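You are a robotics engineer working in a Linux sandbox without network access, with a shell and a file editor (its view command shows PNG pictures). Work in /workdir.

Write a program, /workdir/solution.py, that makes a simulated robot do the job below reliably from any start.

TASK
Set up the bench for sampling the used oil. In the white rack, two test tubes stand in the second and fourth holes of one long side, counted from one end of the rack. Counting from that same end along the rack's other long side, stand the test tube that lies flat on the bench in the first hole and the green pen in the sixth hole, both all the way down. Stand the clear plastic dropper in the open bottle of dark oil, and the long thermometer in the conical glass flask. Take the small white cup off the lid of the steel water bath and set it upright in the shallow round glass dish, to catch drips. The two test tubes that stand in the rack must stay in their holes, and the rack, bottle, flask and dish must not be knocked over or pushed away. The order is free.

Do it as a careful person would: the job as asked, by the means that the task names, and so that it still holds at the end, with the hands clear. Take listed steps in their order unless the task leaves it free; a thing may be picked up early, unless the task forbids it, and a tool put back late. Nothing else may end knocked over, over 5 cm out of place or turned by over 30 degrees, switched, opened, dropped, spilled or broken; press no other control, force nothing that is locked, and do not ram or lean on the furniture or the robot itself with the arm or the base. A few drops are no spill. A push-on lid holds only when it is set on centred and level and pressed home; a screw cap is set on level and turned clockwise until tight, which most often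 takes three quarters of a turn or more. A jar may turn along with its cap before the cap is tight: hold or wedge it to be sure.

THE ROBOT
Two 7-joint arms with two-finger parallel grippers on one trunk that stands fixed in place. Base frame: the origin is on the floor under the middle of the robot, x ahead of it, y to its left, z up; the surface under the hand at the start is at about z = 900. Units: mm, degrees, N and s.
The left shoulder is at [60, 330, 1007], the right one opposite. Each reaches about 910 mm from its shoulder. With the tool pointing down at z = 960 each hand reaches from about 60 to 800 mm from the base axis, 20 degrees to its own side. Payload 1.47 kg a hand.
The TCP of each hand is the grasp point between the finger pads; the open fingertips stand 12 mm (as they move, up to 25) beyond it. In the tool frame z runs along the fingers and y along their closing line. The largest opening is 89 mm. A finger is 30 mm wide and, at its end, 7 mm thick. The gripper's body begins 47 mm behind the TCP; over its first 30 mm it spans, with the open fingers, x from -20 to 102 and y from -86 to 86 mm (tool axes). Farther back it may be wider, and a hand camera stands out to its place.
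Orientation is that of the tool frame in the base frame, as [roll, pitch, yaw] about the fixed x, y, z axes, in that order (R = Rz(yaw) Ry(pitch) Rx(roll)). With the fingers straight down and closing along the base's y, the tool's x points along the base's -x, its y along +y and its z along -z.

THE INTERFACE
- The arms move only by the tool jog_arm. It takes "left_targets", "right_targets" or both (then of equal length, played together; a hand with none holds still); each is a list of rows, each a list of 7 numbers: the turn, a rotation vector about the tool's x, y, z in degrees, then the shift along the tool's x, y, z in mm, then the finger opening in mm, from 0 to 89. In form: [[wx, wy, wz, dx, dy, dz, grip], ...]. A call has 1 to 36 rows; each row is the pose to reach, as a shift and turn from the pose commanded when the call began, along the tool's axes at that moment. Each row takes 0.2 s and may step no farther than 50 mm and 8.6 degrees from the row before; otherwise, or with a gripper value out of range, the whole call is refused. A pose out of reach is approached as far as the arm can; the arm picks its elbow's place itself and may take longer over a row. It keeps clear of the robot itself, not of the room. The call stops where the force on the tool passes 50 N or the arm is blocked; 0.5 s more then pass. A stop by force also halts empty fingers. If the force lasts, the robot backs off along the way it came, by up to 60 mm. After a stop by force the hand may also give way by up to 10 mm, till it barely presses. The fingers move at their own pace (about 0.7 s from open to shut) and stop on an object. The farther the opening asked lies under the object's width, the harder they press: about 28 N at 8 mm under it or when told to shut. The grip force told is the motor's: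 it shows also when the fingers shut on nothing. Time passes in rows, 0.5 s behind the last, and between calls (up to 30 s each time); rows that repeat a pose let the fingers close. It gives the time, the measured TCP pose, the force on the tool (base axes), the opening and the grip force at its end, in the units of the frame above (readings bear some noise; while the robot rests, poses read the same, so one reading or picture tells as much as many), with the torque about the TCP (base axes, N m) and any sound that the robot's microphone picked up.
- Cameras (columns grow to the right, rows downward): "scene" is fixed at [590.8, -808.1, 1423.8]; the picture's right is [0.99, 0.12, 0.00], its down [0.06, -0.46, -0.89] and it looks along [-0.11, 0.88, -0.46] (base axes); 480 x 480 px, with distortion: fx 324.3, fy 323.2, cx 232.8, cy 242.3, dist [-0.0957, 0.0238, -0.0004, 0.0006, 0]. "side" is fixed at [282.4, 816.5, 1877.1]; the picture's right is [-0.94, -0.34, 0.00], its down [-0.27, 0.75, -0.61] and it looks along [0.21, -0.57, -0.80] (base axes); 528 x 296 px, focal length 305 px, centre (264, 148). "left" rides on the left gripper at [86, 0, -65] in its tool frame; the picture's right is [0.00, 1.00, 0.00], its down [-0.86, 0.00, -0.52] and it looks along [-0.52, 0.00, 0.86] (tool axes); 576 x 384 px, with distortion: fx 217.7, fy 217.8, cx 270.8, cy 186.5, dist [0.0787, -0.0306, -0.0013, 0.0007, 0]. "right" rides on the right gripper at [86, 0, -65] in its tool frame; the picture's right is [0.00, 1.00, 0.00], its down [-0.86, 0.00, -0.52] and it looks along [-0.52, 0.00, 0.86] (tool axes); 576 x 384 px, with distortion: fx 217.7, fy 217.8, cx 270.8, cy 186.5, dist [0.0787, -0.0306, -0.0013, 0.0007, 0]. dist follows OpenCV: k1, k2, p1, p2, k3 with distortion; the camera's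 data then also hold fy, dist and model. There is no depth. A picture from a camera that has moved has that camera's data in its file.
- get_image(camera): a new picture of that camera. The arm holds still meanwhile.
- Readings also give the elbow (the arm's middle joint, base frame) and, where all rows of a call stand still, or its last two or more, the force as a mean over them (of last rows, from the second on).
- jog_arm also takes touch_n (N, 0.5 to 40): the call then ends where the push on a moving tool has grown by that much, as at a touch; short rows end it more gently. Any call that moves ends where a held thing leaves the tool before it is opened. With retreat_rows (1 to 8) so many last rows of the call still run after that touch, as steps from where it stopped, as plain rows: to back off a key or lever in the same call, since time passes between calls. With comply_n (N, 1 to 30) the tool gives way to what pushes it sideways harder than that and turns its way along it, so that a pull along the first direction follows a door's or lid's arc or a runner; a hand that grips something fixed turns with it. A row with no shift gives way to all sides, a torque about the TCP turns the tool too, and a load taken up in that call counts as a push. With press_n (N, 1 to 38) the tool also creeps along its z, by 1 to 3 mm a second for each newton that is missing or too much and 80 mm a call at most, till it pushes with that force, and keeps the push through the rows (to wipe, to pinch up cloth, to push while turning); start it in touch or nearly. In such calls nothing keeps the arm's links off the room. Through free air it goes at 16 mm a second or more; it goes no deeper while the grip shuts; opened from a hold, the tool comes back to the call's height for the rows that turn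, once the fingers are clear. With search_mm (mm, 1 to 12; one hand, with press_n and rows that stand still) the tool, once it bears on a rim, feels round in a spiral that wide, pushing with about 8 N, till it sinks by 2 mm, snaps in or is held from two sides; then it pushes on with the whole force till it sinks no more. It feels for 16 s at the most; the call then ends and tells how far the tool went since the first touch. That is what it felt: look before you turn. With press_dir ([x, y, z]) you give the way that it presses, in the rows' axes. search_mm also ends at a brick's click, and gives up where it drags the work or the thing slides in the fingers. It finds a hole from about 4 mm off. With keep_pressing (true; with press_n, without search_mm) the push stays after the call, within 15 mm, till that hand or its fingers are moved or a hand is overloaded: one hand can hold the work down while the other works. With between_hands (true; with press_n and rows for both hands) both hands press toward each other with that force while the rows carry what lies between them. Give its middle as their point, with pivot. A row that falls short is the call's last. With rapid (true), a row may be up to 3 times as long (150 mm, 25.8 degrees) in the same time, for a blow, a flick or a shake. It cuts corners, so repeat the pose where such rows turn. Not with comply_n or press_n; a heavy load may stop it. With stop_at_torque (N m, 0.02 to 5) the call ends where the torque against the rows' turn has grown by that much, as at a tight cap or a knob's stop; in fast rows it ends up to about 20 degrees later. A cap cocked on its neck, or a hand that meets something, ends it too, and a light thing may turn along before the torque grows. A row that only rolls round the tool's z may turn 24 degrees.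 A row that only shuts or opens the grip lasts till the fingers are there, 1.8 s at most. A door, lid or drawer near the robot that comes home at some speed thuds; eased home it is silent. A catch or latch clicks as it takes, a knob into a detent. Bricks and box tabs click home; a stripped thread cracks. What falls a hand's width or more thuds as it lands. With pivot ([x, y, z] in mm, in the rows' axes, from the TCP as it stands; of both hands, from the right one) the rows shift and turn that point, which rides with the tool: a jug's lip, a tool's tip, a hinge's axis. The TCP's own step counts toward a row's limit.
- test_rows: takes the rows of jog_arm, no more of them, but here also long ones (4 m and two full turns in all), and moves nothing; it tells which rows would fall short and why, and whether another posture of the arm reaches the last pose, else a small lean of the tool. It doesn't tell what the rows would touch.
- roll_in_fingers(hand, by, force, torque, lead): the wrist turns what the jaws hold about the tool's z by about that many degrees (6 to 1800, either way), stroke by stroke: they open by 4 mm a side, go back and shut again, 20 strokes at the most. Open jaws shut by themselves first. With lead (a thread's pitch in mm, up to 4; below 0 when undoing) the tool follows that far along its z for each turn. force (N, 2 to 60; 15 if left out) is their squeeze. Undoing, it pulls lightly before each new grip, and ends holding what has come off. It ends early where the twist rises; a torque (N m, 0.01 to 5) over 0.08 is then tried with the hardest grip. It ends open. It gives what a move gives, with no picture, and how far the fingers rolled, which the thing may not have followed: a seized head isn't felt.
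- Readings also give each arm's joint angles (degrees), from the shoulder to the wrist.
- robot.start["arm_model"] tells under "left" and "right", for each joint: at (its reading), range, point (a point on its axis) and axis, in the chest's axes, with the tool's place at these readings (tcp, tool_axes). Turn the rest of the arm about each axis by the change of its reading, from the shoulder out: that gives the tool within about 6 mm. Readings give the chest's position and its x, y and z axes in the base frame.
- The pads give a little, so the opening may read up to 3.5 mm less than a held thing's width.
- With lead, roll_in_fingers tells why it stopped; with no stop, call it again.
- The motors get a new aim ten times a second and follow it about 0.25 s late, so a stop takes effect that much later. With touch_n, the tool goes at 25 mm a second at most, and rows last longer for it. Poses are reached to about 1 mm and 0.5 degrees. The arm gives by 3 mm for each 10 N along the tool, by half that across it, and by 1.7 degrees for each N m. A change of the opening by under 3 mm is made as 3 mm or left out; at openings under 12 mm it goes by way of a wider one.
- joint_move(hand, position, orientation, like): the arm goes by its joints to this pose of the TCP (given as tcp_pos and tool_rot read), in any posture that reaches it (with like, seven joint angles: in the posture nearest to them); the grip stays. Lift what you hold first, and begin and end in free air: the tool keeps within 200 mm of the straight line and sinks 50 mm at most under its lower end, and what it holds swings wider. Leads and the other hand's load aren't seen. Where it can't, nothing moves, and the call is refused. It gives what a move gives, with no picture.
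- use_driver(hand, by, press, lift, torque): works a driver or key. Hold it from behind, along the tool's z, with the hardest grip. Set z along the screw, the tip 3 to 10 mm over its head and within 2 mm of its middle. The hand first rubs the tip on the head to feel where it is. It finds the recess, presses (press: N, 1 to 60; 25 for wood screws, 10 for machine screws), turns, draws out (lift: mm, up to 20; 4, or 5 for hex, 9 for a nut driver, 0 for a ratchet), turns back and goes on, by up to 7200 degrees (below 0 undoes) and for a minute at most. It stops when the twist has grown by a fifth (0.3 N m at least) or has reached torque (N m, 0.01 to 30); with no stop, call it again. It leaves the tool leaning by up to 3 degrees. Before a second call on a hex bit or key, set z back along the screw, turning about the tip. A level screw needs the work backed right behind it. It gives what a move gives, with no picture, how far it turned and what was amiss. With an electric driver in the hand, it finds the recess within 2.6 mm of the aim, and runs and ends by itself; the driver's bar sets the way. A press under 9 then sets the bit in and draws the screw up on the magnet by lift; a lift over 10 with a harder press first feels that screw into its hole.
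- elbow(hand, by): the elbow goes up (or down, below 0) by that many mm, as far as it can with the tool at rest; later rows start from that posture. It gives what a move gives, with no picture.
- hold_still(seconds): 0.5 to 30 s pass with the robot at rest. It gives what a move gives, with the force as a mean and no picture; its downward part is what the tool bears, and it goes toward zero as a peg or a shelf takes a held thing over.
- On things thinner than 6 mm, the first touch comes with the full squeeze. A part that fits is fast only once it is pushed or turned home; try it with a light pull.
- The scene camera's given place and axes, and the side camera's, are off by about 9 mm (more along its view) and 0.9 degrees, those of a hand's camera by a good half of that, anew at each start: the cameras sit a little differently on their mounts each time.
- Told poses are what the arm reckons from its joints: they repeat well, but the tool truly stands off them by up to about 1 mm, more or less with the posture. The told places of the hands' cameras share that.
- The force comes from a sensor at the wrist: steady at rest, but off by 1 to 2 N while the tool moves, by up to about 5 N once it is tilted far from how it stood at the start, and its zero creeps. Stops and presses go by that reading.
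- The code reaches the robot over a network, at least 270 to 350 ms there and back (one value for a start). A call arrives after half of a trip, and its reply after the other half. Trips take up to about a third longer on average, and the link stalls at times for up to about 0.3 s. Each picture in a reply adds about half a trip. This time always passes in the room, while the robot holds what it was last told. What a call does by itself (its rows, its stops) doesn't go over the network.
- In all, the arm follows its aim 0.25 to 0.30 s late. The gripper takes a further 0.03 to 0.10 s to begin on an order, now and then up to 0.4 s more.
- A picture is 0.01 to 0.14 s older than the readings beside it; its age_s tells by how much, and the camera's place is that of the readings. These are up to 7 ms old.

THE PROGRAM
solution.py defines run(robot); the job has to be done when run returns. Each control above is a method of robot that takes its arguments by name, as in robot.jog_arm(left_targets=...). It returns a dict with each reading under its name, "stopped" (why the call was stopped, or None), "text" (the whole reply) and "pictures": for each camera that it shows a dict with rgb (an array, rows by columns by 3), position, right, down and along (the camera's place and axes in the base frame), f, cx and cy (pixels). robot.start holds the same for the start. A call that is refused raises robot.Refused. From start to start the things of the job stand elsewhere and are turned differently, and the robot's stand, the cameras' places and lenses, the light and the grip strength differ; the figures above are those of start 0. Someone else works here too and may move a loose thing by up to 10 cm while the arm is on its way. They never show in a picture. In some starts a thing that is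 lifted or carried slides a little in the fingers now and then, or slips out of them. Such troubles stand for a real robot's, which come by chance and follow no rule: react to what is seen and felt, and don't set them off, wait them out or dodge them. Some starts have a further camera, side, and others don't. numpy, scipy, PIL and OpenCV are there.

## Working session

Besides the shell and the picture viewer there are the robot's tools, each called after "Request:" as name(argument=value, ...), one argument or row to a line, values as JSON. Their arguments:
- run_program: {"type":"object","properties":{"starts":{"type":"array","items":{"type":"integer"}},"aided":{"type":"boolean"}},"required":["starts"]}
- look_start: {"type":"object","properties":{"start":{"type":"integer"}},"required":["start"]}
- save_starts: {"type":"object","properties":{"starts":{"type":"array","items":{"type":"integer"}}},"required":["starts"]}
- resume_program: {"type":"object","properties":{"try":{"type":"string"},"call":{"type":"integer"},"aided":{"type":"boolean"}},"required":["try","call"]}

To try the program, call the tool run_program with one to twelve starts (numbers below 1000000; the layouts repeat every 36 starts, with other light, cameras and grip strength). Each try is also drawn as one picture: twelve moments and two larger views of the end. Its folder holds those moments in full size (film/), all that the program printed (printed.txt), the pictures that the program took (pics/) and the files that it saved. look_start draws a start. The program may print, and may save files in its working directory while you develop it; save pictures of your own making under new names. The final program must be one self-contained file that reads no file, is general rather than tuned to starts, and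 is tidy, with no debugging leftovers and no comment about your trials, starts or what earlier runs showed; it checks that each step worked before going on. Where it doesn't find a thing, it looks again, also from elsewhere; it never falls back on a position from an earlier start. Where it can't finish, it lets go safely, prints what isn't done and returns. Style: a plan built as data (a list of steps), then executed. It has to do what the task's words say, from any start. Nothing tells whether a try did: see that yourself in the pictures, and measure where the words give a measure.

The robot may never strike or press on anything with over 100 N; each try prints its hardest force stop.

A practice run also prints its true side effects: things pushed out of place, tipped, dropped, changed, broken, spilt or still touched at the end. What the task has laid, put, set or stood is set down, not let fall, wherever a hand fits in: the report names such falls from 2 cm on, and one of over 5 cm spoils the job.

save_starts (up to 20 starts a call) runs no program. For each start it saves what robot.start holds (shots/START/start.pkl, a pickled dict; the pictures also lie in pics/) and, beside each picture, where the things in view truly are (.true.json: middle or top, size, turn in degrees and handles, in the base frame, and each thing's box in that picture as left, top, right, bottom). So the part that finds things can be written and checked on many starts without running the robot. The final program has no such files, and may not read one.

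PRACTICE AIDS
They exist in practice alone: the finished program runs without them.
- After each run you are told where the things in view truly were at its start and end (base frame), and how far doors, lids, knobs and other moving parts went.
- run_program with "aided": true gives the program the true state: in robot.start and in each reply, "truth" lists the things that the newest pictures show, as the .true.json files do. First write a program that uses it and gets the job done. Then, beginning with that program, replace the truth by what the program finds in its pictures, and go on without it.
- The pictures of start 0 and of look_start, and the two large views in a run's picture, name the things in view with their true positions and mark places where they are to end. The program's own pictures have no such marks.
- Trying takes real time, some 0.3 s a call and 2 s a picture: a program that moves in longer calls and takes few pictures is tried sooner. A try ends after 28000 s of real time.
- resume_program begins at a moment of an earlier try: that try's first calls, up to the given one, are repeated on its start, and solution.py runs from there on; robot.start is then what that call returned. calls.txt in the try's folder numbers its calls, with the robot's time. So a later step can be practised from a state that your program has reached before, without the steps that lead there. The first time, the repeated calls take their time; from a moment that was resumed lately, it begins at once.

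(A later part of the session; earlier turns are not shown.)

```bash
cd /workdir; cat parts/p0_head* parts/p1_kin* parts/p2_space*
```

```text
import warnings
from contextlib import suppress
from copy import copy
from dataclasses import dataclass
from functools import lru_cache
from itertools import product

import cv2
import numpy as np
from scipy import ndimage
from scipy.optimize import least_squares
from scipy.spatial.transform import Rotation

# ---------------------------------------------------------------- geometry and kinematics

UP = np.array([0.0, 0.0, 1.0])
HANDS = ('left', 'right')
OTHER = {'left': 'right', 'right': 'left'}
SHOULDER = {'left': np.array([60.0, 330.0, 1007.0]), 'right': np.array([60.0, -330.0, 1007.0])}
LINKS = ((0, 0, 0), (-90, 0, 0), (90, 0, 293), (90, 52.5, 0), (90, 77.5, 342.5), (90, 0, 0), (-90, 76, 97))
FLANGE_TO_TCP = 149.8
JOINT_SIGN = {'left': np.array([-1, 1, -1, -1, -1, 1, -1.0]), 'right': np.array([1, 1, 1, -1, 1, 1, 1.0])}
JOINT_ZERO = np.array([0, 0, 0, 180, 0, 0, 0.0])
JOINT_LOW = np.array([-175, -116, -175, 24, -175, -95, -175.0])
JOINT_HIGH = np.array([175, 118, 175, 165, 175, 178, 175.0])


def unit(v):
    v = np.asarray(v, float)
    return v / np.maximum(np.linalg.norm(v, axis=-1, keepdims=True), 1e-12)


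def heading(degrees):
    a = np.radians(degrees)
    return np.stack([np.cos(a), np.sin(a), np.zeros_like(a)], -1)


def bearing(v):
    return float(np.degrees(np.arctan2(v[1], v[0])))


def wrap(degrees):
    return (np.asarray(degrees) + 180.0) % 360.0 - 180.0


def turn(axis, degrees):
    return Rotation.from_rotvec(unit(axis) * np.radians(degrees)).as_matrix()


def pose(rotation, position):
    m = np.eye(4)
    m[:3, :3], m[:3, 3] = rotation, position
    return m


def tool_axes(x, z):
    return np.stack([x, np.cross(z, x), z], 1)


def shifted(m, by):
    return pose(m[:3, :3], m[:3, 3] + by)


def apply(m, points):
    return np.asarray(points, float) @ m[:3, :3].T + m[:3, 3]


def pose_gap(a, b):
    """Distance and angle between two poses."""
    angle = Rotation.from_matrix(a[:3, :3].T @ b[:3, :3]).magnitude()
    return float(np.linalg.norm(a[:3, 3] - b[:3, 3])), float(np.degrees(angle))


def link_matrix(index, theta):
    alpha, a, d = LINKS[index]
    ca, sa = np.cos(np.radians(alpha)), np.sin(np.radians(alpha))
    c, s = np.cos(theta), np.sin(theta)
    m = np.zeros(np.shape(theta) + (4, 4))
    m[..., 0, 0], m[..., 0, 1], m[..., 0, 3] = c, -s, a
    m[..., 1, 0], m[..., 1, 1], m[..., 1, 2], m[..., 1, 3] = s * ca, c * ca, -sa, -sa * d
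    m[..., 2, 0], m[..., 2, 1], m[..., 2, 2], m[..., 2, 3] = s * sa, c * sa, ca, ca * d
    m[..., 3, 3] = 1.0
    return m


def link_frames(hand, joints):
    """Frames of the seven links and of the tool, for joint readings of shape (..., 7)."""
    theta = np.radians(np.asarray(joints, float) * JOINT_SIGN[hand] + JOINT_ZERO)
    m = pose(np.eye(3), SHOULDER[hand])
    frames = []
    for i in range(7):
        m = m @ link_matrix(i, theta[..., i])
        frames.append(m)
    frames.append(m @ pose(np.eye(3), [0, 0, FLANGE_TO_TCP]))
    return np.stack(frames, -3)


def postures(hand, tool, step=4.0):
    """All postures that put the tool at this pose, sampled along the last joint."""
    t7 = np.radians(np.arange(-174.0, 174.1, step))
    f6 = tool @ pose(np.eye(3), [0, 0, -FLANGE_TO_TCP]) @ np.linalg.inv(link_matrix(6, t7))
    u6 = np.einsum('nji,nj->ni', f6[:, :3, :3], SHOULDER[hand] - f6[:, :3, 3])
    upper, fore = np.array([-52.5, -293.0]), np.array([77.5, -342.5])
    lu, lf = np.linalg.norm(upper), np.linalg.norm(fore)
    cosine = (lu ** 2 + lf ** 2 - (u6 ** 2).sum(1)) / (2 * lu * lf)
    start = np.arctan2(upper[1], upper[0])
    t4 = np.arccos(np.clip(cosine, -1, 1)) + start - np.arctan2(fore[1], fore[0])
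    ax, az = lu * np.cos(start - t4) - fore[0], fore[1] - lu * np.sin(start - t4)
    sine = az / np.maximum(np.hypot(u6[:, 0], u6[:, 1]), 1e-9)
    ok = (np.abs(cosine) < 1) & (np.abs(sine) < 1)
    if not ok.any():
        return np.zeros((0, 7))
    t7, f6, u6, t4, ax, sine = (x[ok] for x in (t7, f6, u6, t4, ax, sine))
    found = []
    for branch in (np.arcsin(sine), np.pi - np.arcsin(sine)):
        t6 = branch - np.arctan2(u6[:, 1], u6[:, 0])
        t5 = np.arctan2(0 * ax, ax) - np.arctan2(-u6[:, 2], np.cos(t6) * u6[:, 0] - np.sin(t6) * u6[:, 1])
        r = f6[:, :3, :3] @ (link_matrix(3, t4) @ link_matrix(4, t5) @ link_matrix(5, t6))[:, :3, :3].swapaxes(1, 2)
        t1, t3 = np.arctan2(r[:, 1, 2], r[:, 0, 2]), np.arctan2(r[:, 2, 1], -r[:, 2, 0])
        t2 = np.arccos(np.clip(r[:, 2, 2], -1, 1))
        found.append(np.stack([t1, t2, t3, t4, t5, t6, t7], 1))
        found.append(np.stack([t1 + np.pi, -t2, t3 + np.pi, t4, t5, t6, t7], 1))
    joints = wrap((np.degrees(np.concatenate(found)) - JOINT_ZERO) * JOINT_SIGN[hand])
    return joints[joint_margin(joints) > 0]


def joint_margin(joints):
    return np.minimum(joints - JOINT_LOW, JOINT_HIGH - joints).min(-1)


def follow(hand, joints, tools):
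    """Least-motion tracking of tool poses from postures (n, 7): gives (n, poses, 7) and who kept up."""
    q = np.array(joints, float)
    track, ok = [], np.ones(len(q), bool)
    for tool in tools:
        for _ in range(4):
            f = link_frames(hand, q)
            tcp = f[:, 7, :3, 3]
            spin = Rotation.from_matrix(tool[:3, :3] @ f[:, 7, :3, :3].swapaxes(1, 2)).as_rotvec()
            miss = np.concatenate([tool[:3, 3] - tcp, 300 * spin], 1)
            axes = f[:, :7, :3, 2] * JOINT_SIGN[hand][:, None]
            jac = np.concatenate([np.cross(axes, tcp[:, None] - f[:, :7, :3, 3]), 300 * axes], 2)
            gain = np.linalg.solve(jac.swapaxes(1, 2) @ jac + 25 * np.eye(6), miss[..., None])
            q = q + np.clip(np.degrees(jac @ gain)[..., 0], -12, 12)
        ok &= (np.linalg.norm(miss, axis=1) < 1.0) & (joint_margin(q) > 0)
        track.append(q)
    return np.stack(track, 1), ok


def between(a, b, mm=25.0, degrees=6.0):
    """Poses on the straight way from a (left out) to b."""
    distance, angle = pose_gap(a, b)
    n = max(1, int(np.ceil(max(distance / mm, angle / degrees))))
    spin = Rotation.from_matrix(a[:3, :3].T @ b[:3, :3]).as_rotvec()
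    return [pose(a[:3, :3] @ Rotation.from_rotvec(spin * k / n).as_matrix(),
                 a[:3, 3] + (b[:3, 3] - a[:3, 3]) * k / n) for k in range(1, n + 1)]


def along(corners, mm=25.0, degrees=6.0):
    """Poses on the straight ways from corner to corner, the first one included."""
    return [corners[0]] + [p for a, b in zip(corners, corners[1:]) for p in between(a, b, mm, degrees)]
# ---------------------------------------------------------------- what the arms must keep clear of

def beads(a, b, radius, end_radius=None, spacing=0.6):
    """Spheres (x, y, z, r) strung from a to b."""
    end_radius = radius if end_radius is None else end_radius
    n = 1 + int(np.ceil(np.linalg.norm(np.subtract(b, a)) / (spacing * min(radius, end_radius))))
    return np.linspace([*a, radius], [*b, end_radius], n)


ARM_SPHERES = (
    (0, beads((0, 0, -260), (0, 0, 0), 58, spacing=1.0)),
    (1, np.concatenate([beads((0, 0, 0), (0, 0, 80), 54), beads((0, 0, 80), (0, -120, 65), 54),
                        beads((0, -130, 0), (0, -200, 0), 50)])),
    (2, beads((0, 0, -80), (52, 0, 0), 52)),
    (3, np.concatenate([beads((0, 0, 0), (0, 0, 85), 50), beads((0, 0, 85), (77, -80, 80), 48),
                        beads((77, -100, 0), (77, -200, 0), 45)])),
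    (4, np.concatenate([beads((0, 0, -130), (0, 50, -50), 42), beads((0, 50, -50), (0, 50, 0), 43)])),
    (5, np.concatenate([beads((0, 0, 0), (76, -15, 0), 45), beads((76, -15, 0), (76, 85, 0), 41),
                        [[45, 35, 0, 40]]])),
)
LINK_SPHERES = {'right': ARM_SPHERES,
                'left': tuple((i, s * ([1, 1, -1, 1] if i % 2 else [1, -1, 1, 1])) for i, s in ARM_SPHERES)}


def fingertip(opening):
    """How far the fingertips stand beyond the TCP."""
    return 25.3 - 13.1 * (abs(opening - 20.0) / 69.0) ** 2.2


BODY_SPHERES = np.concatenate([
    beads((0, -29, -68), (0, 29, -68), 24), beads((0, -23, -95), (0, 23, -95), 31),
    beads((0, -15, -125), (0, 15, -125), 38), beads((40, 0, -130), (90, 0, -90), 11, spacing=1.5),
    [[95, 0, -82, 26], [-43, 0, -100, 27], [0, 45, -160, 15], [0, -45, -160, 15]]])


@lru_cache(maxsize=None)
def hand_spheres(opening):
    """The gripper with its camera and fingers, in the tool frame."""
    parts = [BODY_SPHERES]
    half, tip = opening / 2, fingertip(opening)
    for side in (-1, 1):
        parts += [beads((-11, side * (half + 3.5), tip - 4), (11, side * (half + 3.5), tip - 4), 4, spacing=2)]
        parts += [beads((x, side * (half + 7), tip - 17), (x, side * (half + 8), tip - 48), 8, spacing=1.4)
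                  for x in (-7, 7)]
        parts += [beads((0, side * (half + 15), tip - 56), (0, side * (48 + 0.55 * half), -50), 15, spacing=1.2),
                  [[0, side * (42 + 0.3 * half), -66, 16]]]
    return np.concatenate(parts)


def arm_spheres(hand, joints):
    """Spheres of the arm's links for postures (n, 7), shape (n, m, 4), and the tool poses."""
    frames = link_frames(hand, joints)
    return np.concatenate([placed(frames[:, i], s) for i, s in LINK_SPHERES[hand]], 1), frames[:, 7]


def placed(frames, spheres):
    """Spheres carried by frames (n, 4, 4)."""
    out = np.empty((len(frames), len(spheres), 4))
    out[..., :3] = spheres[:, :3] @ frames[:, :3, :3].swapaxes(1, 2) + frames[:, None, :3, 3]
    out[..., 3] = spheres[:, 3]
    return out


class Box:
    def __init__(self, frame, low, high):
        self.inverse = np.linalg.inv(frame)
        self.middle, self.half = np.add(high, low) / 2, np.subtract(high, low) / 2

    def distance(self, points):
        d = np.abs(apply(self.inverse, points) - self.middle) - self.half
        return np.linalg.norm(np.maximum(d, 0), axis=-1) + np.minimum(d.max(-1), 0)


class Capsule:
    def __init__(self, a, b, radius):
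        self.a, self.span, self.radius = np.array(a, float), np.subtract(b, a), radius

    def distance(self, points):
        d = points - self.a
        t = np.clip(d @ self.span / max(self.span @ self.span, 1e-9), 0, 1)
        return np.linalg.norm(d - t[..., None] * self.span, axis=-1) - self.radius


class Column:
    """An upright cylinder."""

    def __init__(self, centre, radius, top):
        self.centre, self.radius, self.top = np.array(centre[:2], float), radius, top

    def distance(self, points):
        side = np.linalg.norm(points[..., :2] - self.centre, axis=-1) - self.radius
        above = points[..., 2] - self.top
        return np.hypot(np.maximum(side, 0), np.maximum(above, 0)) + np.minimum(np.maximum(side, above), 0)


def gap(spheres, solids):
    """Least distance from each set of spheres (..., m, 4) to the solids."""
    least = np.full(spheres.shape[:-2], 1e3)
    points = np.ascontiguousarray(spheres[..., :3])
    for solid in solids:
        least = np.minimum(least, (solid.distance(points) - spheres[..., 3]).min(-1))
    return least


def mutual_gap(a, b):
    """Least distance between sets of spheres (n, i, 4) and (n, j, 4) or (j, 4)."""
    pa, pb = a[..., :3], b[..., :3]
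    square = (pa ** 2).sum(-1)[..., :, None] + (pb ** 2).sum(-1)[..., None, :] - 2 * pa @ pb.swapaxes(-1, -2)
    return (np.sqrt(np.maximum(square, 0)) - a[..., :, None, 3] - b[..., None, :, 3]).min((-1, -2))


TRUNK = [Box(np.eye(4), (-140, -440, 0), (170, 440, 745)), Capsule((-60, 0, 740), (-60, 0, 1480), 40),
         Box(np.eye(4), (-130, -110, 1430), (30, 110, 1560)), Box(np.eye(4), (-600, -900, 0), (-245, 900, 1800))]
NEAR_SHOULDER = sum(len(s) for i, s in ARM_SPHERES if i <= 2)
BEYOND_ELBOW = sum(len(s) for i, s in ARM_SPHERES if i <= 3)
BASE_COLUMN = len(ARM_SPHERES[0][1])
JOINT_SWEEP = np.array([12, 12, 8, 9, 4, 5, 2.5])  # about how many mm the hand moves for a degree of each joint
EASY_POSTURE = np.array([25, 5, 0, 85, 0, 50, 0])
EASY_RANGE = np.array([75, 55, 70, 70, 100, 100, 150])
LINK_ROOM = 18.0
ROUTE_ROOM = 32.0


class Space:
    """The room as one arm meets it, with a given opening and load."""

    def __init__(self, hand, solids, other_arm, opening, load=None):
        self.hand, self.solids, self.other_arm = hand, list(solids) + TRUNK, other_arm
        self.tool = hand_spheres(opening)
        if load is not None:
            self.tool = np.concatenate([self.tool, load])

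    def tool_gap(self, tools):
        return gap(placed(np.reshape(tools, (-1, 4, 4)), self.tool), self.solids)

    def link_gap(self, joints):
        links, tools = arm_spheres(self.hand, np.reshape(joints, (-1, 7)))
        tool = placed(tools, self.tool)
        moving = links[:, BASE_COLUMN:]
        own = mutual_gap(np.concatenate([links[:, BEYOND_ELBOW:], tool], 1), links[:, :NEAR_SHOULDER])
        own = np.minimum(own, mutual_gap(tool, links[:, NEAR_SHOULDER:BEYOND_ELBOW]))
        other = mutual_gap(np.concatenate([moving, tool], 1), self.other_arm)
        return np.minimum(gap(moving, self.solids), np.minimum(own + 10, other - 15))

    def gap(self, joints):
        joints = np.reshape(joints, (-1, 7))
        return np.minimum(self.link_gap(joints), self.tool_gap(link_frames(self.hand, joints)[:, 7]))

    def route(self, start, goal, rng, wary_of=()):
        """Postures to pass on the way to the goal (grown from both ends, then shortened), or None.

        It keeps clear of all that is known, and out of the solids in wary_of as far as its ends allow."""
        ends = np.array([start, goal])

        def room(joints):
            links, tools = arm_spheres(self.hand, joints)
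            whole = np.concatenate([links[:, NEAR_SHOULDER:], placed(tools, self.tool)], 1)
            return np.stack([self.gap(joints), gap(whole, wary_of) + ROUTE_ROOM], 1)

        end_room = room(ends) - [4, 12]

        def free(a, b):
            way = np.linspace(a, b, 2 + int(sweep(b - a) / 30))
            for part in (way[2::6], way):
                needed = np.minimum((end_room + 0.06 * sweep(part[:, None] - ends)[..., None]).min(1), ROUTE_ROOM)
                if len(part) and (room(part) < needed).any():
                    return False
            return True

        def grow(tree, aim, longest):
            nodes, parents = tree
            near = int(np.argmin(sweep(np.array(nodes) - aim)))
            step = aim - nodes[near]
            new = nodes[near] + step * min(1.0, longest / max(sweep(step), 1e-6))
            if not free(nodes[near], new):
                return None
            nodes.append(new)
            parents.append(near)
            return new

        def branch(tree):
            nodes, parents = tree
            chain, i = [], len(nodes) - 1
            while i >= 0:
                chain.append(nodes[i])
                i = parents[i]
            return chain

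        def shorten(way):
            for _ in range(3):
                way = [p for a, b in zip(way, way[1:]) for p in (a, (a + b) / 2)] + [way[-1]]
                short, i = [way[0]], 0
                while i < len(way) - 1:
                    i = next((j for j in range(len(way) - 1, i + 1, -1) if free(way[i], way[j])), i + 1)
                    short.append(way[i])
                way = short
            return way

        if free(start, goal):
            return [goal]
        trees = [([start], [-1]), ([goal], [-1])]
        for k in range(300 if wary_of else 1200):
            slack = 35 + k / 8
            aim = rng.uniform(np.maximum(ends.min(0) - slack, JOINT_LOW + 6), np.minimum(ends.max(0) + slack, JOINT_HIGH - 6))
            new = grow(trees[k % 2], aim, rng.uniform(200, 700))
            if new is not None and grow(trees[1 - k % 2], new, 1e9) is not None:
                return shorten(branch(trees[0])[::-1] + branch(trees[1])[1:])[1:]
        return None

    def best_posture(self, now, ways, shunned=()):
        """Of ways (cost, corners, ...) the cheapest that the arm can track: (cost, first posture, way), or None."""
        best = None
        for way in sorted(ways, key=lambda w: w[0]):
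            if best is not None and way[0] + 8 > best[0]:
                break
            corners = way[1]
            q = postures(self.hand, corners[0], 7.0)
            q = q[joint_margin(q) > 4]
            for bad in shunned:
                q = q[np.abs(q - bad).max(1) > 20]
            if not len(q):
                continue
            cost = way[0] + posture_cost(q, now)
            keep = np.argsort(cost)[:40]
            q, cost = q[keep], cost[keep]
            room, margin = self.link_gap(q), joint_margin(q)
            keep = np.argsort(cost + tightness(room, margin))[:14]
            keep = keep[room[keep] > LINK_ROOM]
            if not len(keep) or (best is not None and (cost + tightness(room, margin))[keep].min() > best[0]):
                continue
            q, cost, room, margin = q[keep], cost[keep], room[keep], margin[keep]
            if len(corners) > 1:
                track, ok = follow(self.hand, q, along(corners, 40.0, 10.0)[1:])
                room = np.minimum(room, self.link_gap(track).reshape(len(q), -1).min(1))
                margin = np.where(ok, np.minimum(margin, joint_margin(track).min(1)), -1.0)
            cost = np.where((room > LINK_ROOM) & (margin > 3), cost + tightness(room, margin), np.inf)
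            if np.isfinite(cost.min()) and (best is None or cost.min() < best[0]):
                best = float(cost.min()), q[cost.argmin()], way
        return best


def sweep(change):
    """Roughly how far the hand moves for a change of the joints."""
    return (np.abs(change) * JOINT_SWEEP).sum(-1)


def posture_cost(joints, now):
    """Grows with the way from the present posture and with how contorted the arm is."""
    contortion = np.maximum(np.abs(joints - EASY_POSTURE) - EASY_RANGE, 0).sum(-1)
    wrist_bent_back = np.maximum(10 - joints[..., 5], 0)
    return sweep(joints - now) / 200 + contortion / 12 + wrist_bent_back / 4


def tightness(room, margin):
    return 0.4 * np.maximum(65 - room, 0) + 0.6 * np.maximum(22 - margin, 0)
```

```bash
cd /workdir; cat parts/p3_view.py parts/p4_calib.py
```

```text
# ---------------------------------------------------------------- pictures

BENCH_Z = 900.0


class Mount:
    """Where a hand camera sits in the tool frame; it starts as told and is refined on the fingers and the rack."""

    def __init__(self, told):
        self.told, self.change = told, np.zeros(6)
        self.fingers, self.sightings = None, []

    def matrix(self, change=None):
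        change = self.change if change is None else change
        return self.told @ pose(Rotation.from_rotvec(change[3:], degrees=True).as_matrix(), change[:3])


def picture_pose(picture):
    axes = np.stack([picture['right'], picture['down'], picture['along']], 1)
    return pose(Rotation.from_matrix(axes).as_matrix(), picture['position'])


class View:
    """A picture with its camera; that of a hand is placed by the tool's pose and the mount."""

    def __init__(self, picture, hand=None, tool=None, mount=None, opening=89.0, load=None):
        self.rgb = np.asarray(picture['rgb'])
        self.hand, self.tool, self.mount, self.opening, self.load = hand, tool, mount, opening, load
        self.told = picture_pose(picture)
        self.focal = np.array([picture['f'], picture.get('fy', picture['f'])])
        self.centre = np.array([picture['cx'], picture['cy']])
        self.dist = np.array(picture.get('dist', np.zeros(5)), float)
        self.layers = {}

    @property
    def camera(self):
        return self.told if self.hand is None else self.tool @ self.mount.matrix()

    @property
    def eye(self):
        return self.camera[:3, 3]

    def project(self, points, camera=None):
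        """Pixels of points (..., 3); far outside the picture for what lies behind or beside the camera."""
        camera = self.camera if camera is None else camera
        p = (points - camera[:3, 3]) @ camera[:3, :3]
        depth = np.maximum(p[..., 2], 1e-3)
        x, y = p[..., 0] / depth, p[..., 1] / depth
        r2 = np.minimum(x * x + y * y, 2.8)
        k1, k2, p1, p2, k3 = self.dist
        scale = 1 + r2 * (k1 + r2 * (k2 + r2 * k3))
        u = x * scale + 2 * p1 * x * y + p2 * (r2 + 2 * x * x)
        v = y * scale + 2 * p2 * x * y + p1 * (r2 + 2 * y * y)
        pixels = np.stack([u, v], -1) * self.focal + self.centre
        pixels[(r2 >= 2.8) | (p[..., 2] < 1)] = -1000.0
        return pixels

    def rays(self, pixels):
        """Directions in the camera's frame, with a depth of one."""
        lens = np.array([[self.focal[0], 0, self.centre[0]], [0, self.focal[1], self.centre[1]], [0, 0, 1]])
        flat = cv2.undistortPoints(np.asarray(pixels, float).reshape(-1, 1, 2), lens, self.dist)[:, 0]
        return np.c_[flat, np.ones(len(flat))]

    def layer(self, name):
        if name not in self.layers:
            self.layers[name] = getattr(self, 'make_' + name)()
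        return self.layers[name]

    def make_colour(self):
        return np.log(self.rgb.astype(np.float32) + 12)

    def make_light(self):
        return np.log(self.layer('grey') + 12)

    def make_slope(self):
        return np.dstack(slopes(blur(self.layer('light'), 1.2))[::-1])

    def make_green(self):
        return self.layer('colour') @ np.float32([-0.5, 1, -0.5])

    def make_warm(self):
        return self.layer('colour') @ np.float32([1, 0, -1])

    def make_grey(self):
        return self.rgb.astype(np.float32) @ np.float32([0.3, 0.5, 0.2])

    def make_clear(self):
        """One where the picture shows the room, zero on the hand's own gripper and at the border."""
        clear = np.zeros(self.rgb.shape[:2], np.uint8)
        clear[2:-2, 2:-2] = 1
        if self.hand is not None:
            half, tip = self.opening / 2, fingertip(self.opening)
            boxes = [((-25, -55, -150), (25, 55, -45))]
            for side in (-1, 1):
                boxes += [((-16, side * (half - 1), tip + 1), (16, side * (half + 8), tip - 60)),
                          ((-16, side * half, tip - 12), (16, side * (half + 16), tip - 60)),
                          ((-18, side * (half + 2), tip - 42), (18, side * (half + 30), -60)),
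                          ((-10, side * (half + 10), -32), (10, side * (63 + 0.55 * half), -60))]
            if self.load is not None:
                boxes += [(bead[:3] - bead[3], bead[:3] + bead[3]) for bead in self.load]
            slack = 1.0
            for a, b in boxes:
                low, high = np.minimum(a, b) - slack, np.maximum(a, b) + slack
                solid = np.stack(np.meshgrid(*np.linspace(low, high, 7).T), -1).reshape(-1, 3)
                pixels = self.project(solid, self.mount.matrix())
                pixels = pixels[pixels[:, 0] > -900]
                if len(pixels) > 2:
                    cv2.fillConvexPoly(clear, cv2.convexHull(pixels.astype(np.int32)), 0)
        return clear.astype(np.float32)

    def read(self, name, pixels):
        """A layer's values at pixels (..., 2)."""
        shape = pixels.shape[:-1]
        flat = pixels.reshape(-1, 2).astype(np.float32)
        padded = np.zeros((-(-len(flat) // 1024) * 1024, 2), np.float32)
        padded[:len(flat)] = flat
        border = cv2.BORDER_CONSTANT if name == 'clear' else cv2.BORDER_REPLICATE
        values = cv2.remap(self.layer(name), padded.reshape(-1, 1024, 2), None, cv2.INTER_LINEAR, borderMode=border)
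        return values.reshape(-1, *values.shape[2:])[:len(flat)].reshape(shape + values.shape[2:])

    def sees(self, points):
        return self.read('clear', self.project(np.asarray(points, float))) > 0.99

    def grain(self, points):
        """How many mm a pixel spans at these points."""
        return np.linalg.norm(points - self.eye, axis=-1) / self.focal[0]

    def worth(self, points, coarsest):
        """From one where level details show sharply, to zero where a pixel spans the coarsest mm."""
        steep = (self.eye[2] - points[..., 2]) / np.linalg.norm(points - self.eye, axis=-1)
        span = self.grain(points) / np.sqrt(np.maximum(steep, 0.01))
        return np.float32(np.clip((1 - span / coarsest) / 0.55, 0, 1))

    def screened(self, points, screens):
        """Which of the points are hidden by one of these solids."""
        rise = np.maximum(self.eye[2] - points[..., 2:], 1.0)
        hidden = np.zeros(points.shape[:-1], bool)
        for height in (3, 25, 50, 75, 105, 135, 170, 220, 280) if screens else ():
            on_ray = points + (self.eye - points) * np.minimum(height / rise, 0.9)
            for solid in screens:
                hidden |= solid.distance(on_ray) < 3
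        return hidden


class Patch:
    """A level grid of points, onto which pictures are laid."""

    def __init__(self, centre, size, step, yaw=0.0):
        self.step, self.yaw = step, yaw
        self.axes = np.array([heading(yaw), heading(yaw + 90.0)])
        self.shape = tuple(int(n) for n in np.ceil(np.broadcast_to(size, 2) / step))
        self.origin = np.array(centre, float) - (np.array(self.shape) - 1) / 2 * step @ self.axes
        self.points = self.at(np.stack(np.indices(self.shape), -1))

    def at(self, index):
        return self.origin + np.asarray(index, float) * self.step @ self.axes

    def lay(self, view, name, screens=()):
        """The layer as it falls on the grid, and where the view covers the grid."""
        pixels = view.project(self.points)
        cover = view.read('clear', pixels) > 0.99
        skip = max(1, int(8 / self.step))
        hidden = view.screened(self.points[::skip, ::skip], screens)
        cover &= ~hidden.repeat(skip, 0).repeat(skip, 1)[:self.shape[0], :self.shape[1]]
        return view.read(name, pixels), cover.astype(np.float32)

    def ahead(self, image, offset):
        """For each place, the image's value at this offset from it."""
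        di, dj = self.axes @ offset / self.step
        return cv2.warpAffine(image, np.array([[1, 0, -dj], [0, 1, -di]]), image.shape[::-1])

    def mean_along(self, image, span):
        """For each place, the image's mean over a line of this span with its middle there."""
        image = (self.ahead(image, span / 4) + self.ahead(image, -span / 4)) / 2
        return image if np.linalg.norm(span) < 3.5 * self.step else self.mean_along(image, span / 2)

    def highest(self, image, border):
        """Where the image is highest, leaving out a border of that many mm, and its value there."""
        n = max(int(border / self.step), 1)
        inner = image[n:-n, n:-n]
        i, j = np.add(np.unravel_index(inner.argmax(), inner.shape), n)
        index = i - 1 + summit(image[i - 1:i + 2, j])[0], j - 1 + summit(image[i, j - 1:j + 2])[0]
        return self.at(index), float(image[i, j])


def blur(image, sigma):
    return cv2.GaussianBlur(image, (0, 0), sigma)


def correlate(image, kernel):
    return cv2.filter2D(image, -1, np.float32(kernel), borderType=cv2.BORDER_CONSTANT)


def slopes(image):
    return cv2.Sobel(image, -1, 0, 1, scale=0.125), cv2.Sobel(image, -1, 1, 0, scale=0.125)


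def summit(values):
    """Place of the maximum along the last axis, between samples, and its height."""
    i = np.clip(values.argmax(-1), 1, values.shape[-1] - 2)[..., None]
    a, b, c = (np.take_along_axis(values, i + k, -1)[..., 0] for k in (-1, 0, 1))
    return i[..., 0] + np.clip(0.5 * (a - c) / np.minimum(a - 2 * b + c, -1e-9), -1, 1), b


def onto_level(rays, camera, z):
    """Where rays of a camera meet the level z."""
    d = rays @ camera[:3, :3].T
    return camera[:3, 3] + d * ((z - camera[2, 3]) / d[:, 2])[:, None]


class Trace:
    """Edges (bright toward the outward side) or dark lines, looked for across a curve as a view shows it."""

    def __init__(self, view, points, tangents, outward, reach, kind, camera=None, layer='grey', sigma=0.8):
        self.view = view
        start = view.project(points, camera)
        along = unit(view.project(points + 0.2 * tangents, camera) - start)
        self.normal = along[:, ::-1] * [1, -1]
        self.normal *= np.sign(((view.project(points + 0.2 * outward, camera) - start) * self.normal).sum(1))[:, None]
        steps = np.arange(-reach - 3.0, reach + 3.01, 0.5)
        line = start[:, None] + steps[:, None] * self.normal[:, None]
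        profile = np.mean([view.read(layer, line + k * along[:, None]) for k in (-1, 0, 1)], 0)
        response = ndimage.gaussian_filter1d(profile, 2 * sigma, axis=1, order=1 if kind == 'edge' else 2)
        where, self.strength = summit(response[:, 6:-6] * (1 - 0.4 * (steps[6:-6] / reach) ** 2))
        self.pixels = start + (0.5 * where - reach)[:, None] * self.normal
        self.seen = view.read('clear', self.pixels) > 0.99

    def misses(self, points, camera=None):
        """By how many pixels the curve lies outward of what was found."""
        return ((self.view.project(points, camera) - self.pixels) * self.normal).sum(1)


def circle(count):
    """Outward and tangent directions round a level circle."""
    angles = np.arange(count) * 360.0 / count
    return heading(angles), heading(angles + 90)
# ---------------------------------------------------------------- the rack, and the hand cameras' true places

RACK_TOP = 975.0
RACK_SIZE = (192.0, 68.0)
HOLE_LEVEL = 973.5  # the middle of the top plate
HOLE_RADIUS = 9.5
HOLES = np.array([[30.0 * (k - 2.5), side * 16.0, 0.0] for side in (-1, 1) for k in range(6)])


def finger_outline():
    """Points on the outline of the open fingers, with tangents and outward directions (tool frame)."""
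    inner, outer, tip = 44.35, 51.0, 12.2
    edges = (((14.3, inner + 1.5, tip), (14.3, outer - 1.5, tip), (0, 0, 1), 4),
             ((12, inner, tip), (-12, inner, tip), (0, -1, 0.5), 12),
             ((-15, inner, tip - 5), (-15, inner, tip - 36), (0, -1, 0), 14),
             ((15, outer, tip - 3), (15, outer, tip - 20), (0, 1, 0), 10))
    rows = [(p * flip, unit(np.subtract(b, a)) * flip, np.array(out) * flip)
            for flip in (np.array([1, 1, 1]), np.array([1, -1, 1])) for a, b, out, n in edges
            for p in np.linspace(a, b, n)]
    return [np.array(column) for column in zip(*rows)]


def fit_mount_to_fingers(view):
    """Finds the camera's shift on its mount from how the open fingers show in a picture."""
    points, tangents, outward = finger_outline()
    mount, best = view.mount, np.zeros(3)
    for span, step, pixels in (((14, 14, 28), 2.0, 3.0), ((3, 3, 5), 0.7, 1.5)):
        shifts = np.stack(np.meshgrid(*[np.arange(-s, s + 0.1, step) for s in span]), -1).reshape(-1, 3) + best
        camera = mount.matrix(np.zeros(6))
        normal = Trace(view, points, tangents, outward, 2, 'edge', camera).normal
        at = view.project(points - (shifts @ camera[:3, :3].T)[:, None], camera)
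        bright, dark = view.read('light', at + pixels * normal), view.read('light', at - pixels * normal)
        best = shifts[np.clip(bright - dark, -0.3, 0.7).mean(1).argmax()]
    mount.change = np.r_[best, 0, 0, 0]
    mount.fingers = Trace(view, points, tangents, outward, 3, 'edge', mount.matrix())
    refit_mounts([mount])


def refit_mounts(mounts):
    """Fits the mounts to the fingers' outlines and to all sightings of the rack's holes.

    Gives the rack's frame for each run of sightings."""
    outline = finger_outline()[0]
    runs = {}
    for mount in mounts:
        for run, frame, _, _, _ in mount.sightings:
            runs.setdefault(run, frame)

    def frames(x):
        moves = x[7 * len(mounts):].reshape(-1, 3)
        return {run: frame @ pose(turn(UP, m[2]), [m[0], m[1], 0]) for (run, frame), m in zip(runs.items(), moves)}

    def hole_misses(x):
        racks = frames(x)
        return [((view.project(apply(racks[run], HOLES), view.tool @ mount.matrix(x[7 * k:7 * k + 6])) - pixels)
                 * good[:, None]).ravel()
                for k, mount in enumerate(mounts) for run, _, view, pixels, good in mount.sightings]

    def misses(x):
        out = hole_misses(x)
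        for k, mount in enumerate(mounts):
            change, spread = x[7 * k:7 * k + 6], x[7 * k + 6]
            weight = 0.4 * np.clip(mount.fingers.strength / 8, 0, 1)
            out += [(mount.fingers.misses(outline, mount.matrix(change)) + spread) * weight,
                    change / [30, 30, 30, 1, 1, 1] * (0.5 if mount.sightings else 3.0), [spread * 0.3]]
        return np.concatenate(out)

    start = np.concatenate([np.r_[mount.change, 0] for mount in mounts] + [np.zeros(3 * len(runs))])
    x = least_squares(misses, start, loss='soft_l1', f_scale=0.4, diff_step=None, x_scale='jac').x
    for k, mount in enumerate(mounts):
        mount.change = x[7 * k:7 * k + 6]
    return frames(x)


def hole_map(patch, view):
    """How much each place of the patch looks like a hole in a bright plate, and how much the view counts there."""
    light, cover = patch.lay(view, 'light')
    di, dj = slopes(blur(light, 0.8 / patch.step))
    size = np.hypot(di, dj) + 0.012 * patch.step
    n = int(HOLE_RADIUS / patch.step) + 3
    i, j = np.indices((2 * n + 1, 2 * n + 1)) - n
    r = np.maximum(np.hypot(i, j), 1e-6)
    ring = np.exp(-0.5 * ((r * patch.step - HOLE_RADIUS + 0.5) / 1.3) ** 2)
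    ring /= ring.sum()
    score = correlate(di / size * cover, ring * i / r) + correlate(dj / size * cover, ring * j / r)
    worth = view.worth(patch.points, 2.8)
    return score * worth, correlate(cover, ring) * worth


def search_rack(views, centre, size, yaws):
    """The best place and turn of the twelve holes about the centre: the rack's frame and its score."""
    patch = Patch(np.r_[centre[:2], HOLE_LEVEL], size + 240, 1.5 if size < 400 else 2.5)
    maps = [hole_map(patch, view) for view in views]
    holes = sum(m[0] for m in maps) / (sum(m[1] for m in maps) + 0.15)
    beyond = np.array([[end * 105.0, side * 16.0, 0] for end in (-1, 1) for side in (-1, 1)])
    best = (-1.0, None)
    for yaw in yaws:
        total = sum(weight * patch.ahead(holes, turn(UP, yaw) @ point)
                    for points, weight in ((HOLES, 1.0), (beyond, -0.5)) for point in points)
        place, score = patch.highest(total / 12, 120)
        best = max(best, (score, pose(turn(UP, yaw), place)), key=lambda b: b[0])
    return best[1], best[0]


def sight_holes(view, frame):
    """Pixels of the holes' middles in a view, given the rack's frame to a few mm, and which are sure."""
    outward, tangents = circle(28)
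    middles = apply(frame, HOLES)
    good = np.zeros(12, bool)
    for k, middle in enumerate(middles):
        for reach in (4.0, 2.0):
            pixels = max(1.5, reach / view.grain(middle))
            trace = Trace(view, middle + HOLE_RADIUS * outward, tangents, outward, pixels, 'edge', layer='light')
            found = onto_level(view.rays(trace.pixels), view.camera, HOLE_LEVEL) - middle
            off = np.linalg.norm(found, axis=1) - HOLE_RADIUS
            weight = np.clip(trace.strength / 0.008, 0, 1) * trace.seen
            design, fit = np.c_[outward[:, :2], np.ones(28)], np.zeros(3)
            for _ in range(6):
                w = weight / (1 + ((off - design @ fit) / 0.7) ** 2)
                fit = np.linalg.solve(design.T @ (w[:, None] * design) + np.diag([0.05, 0.05, 1]), design.T @ (w * off))
            middle += [fit[0], fit[1], 0]
        good[k] = w.sum() > 14 and trace.seen.mean() > 0.9
    return view.project(middles), good
```

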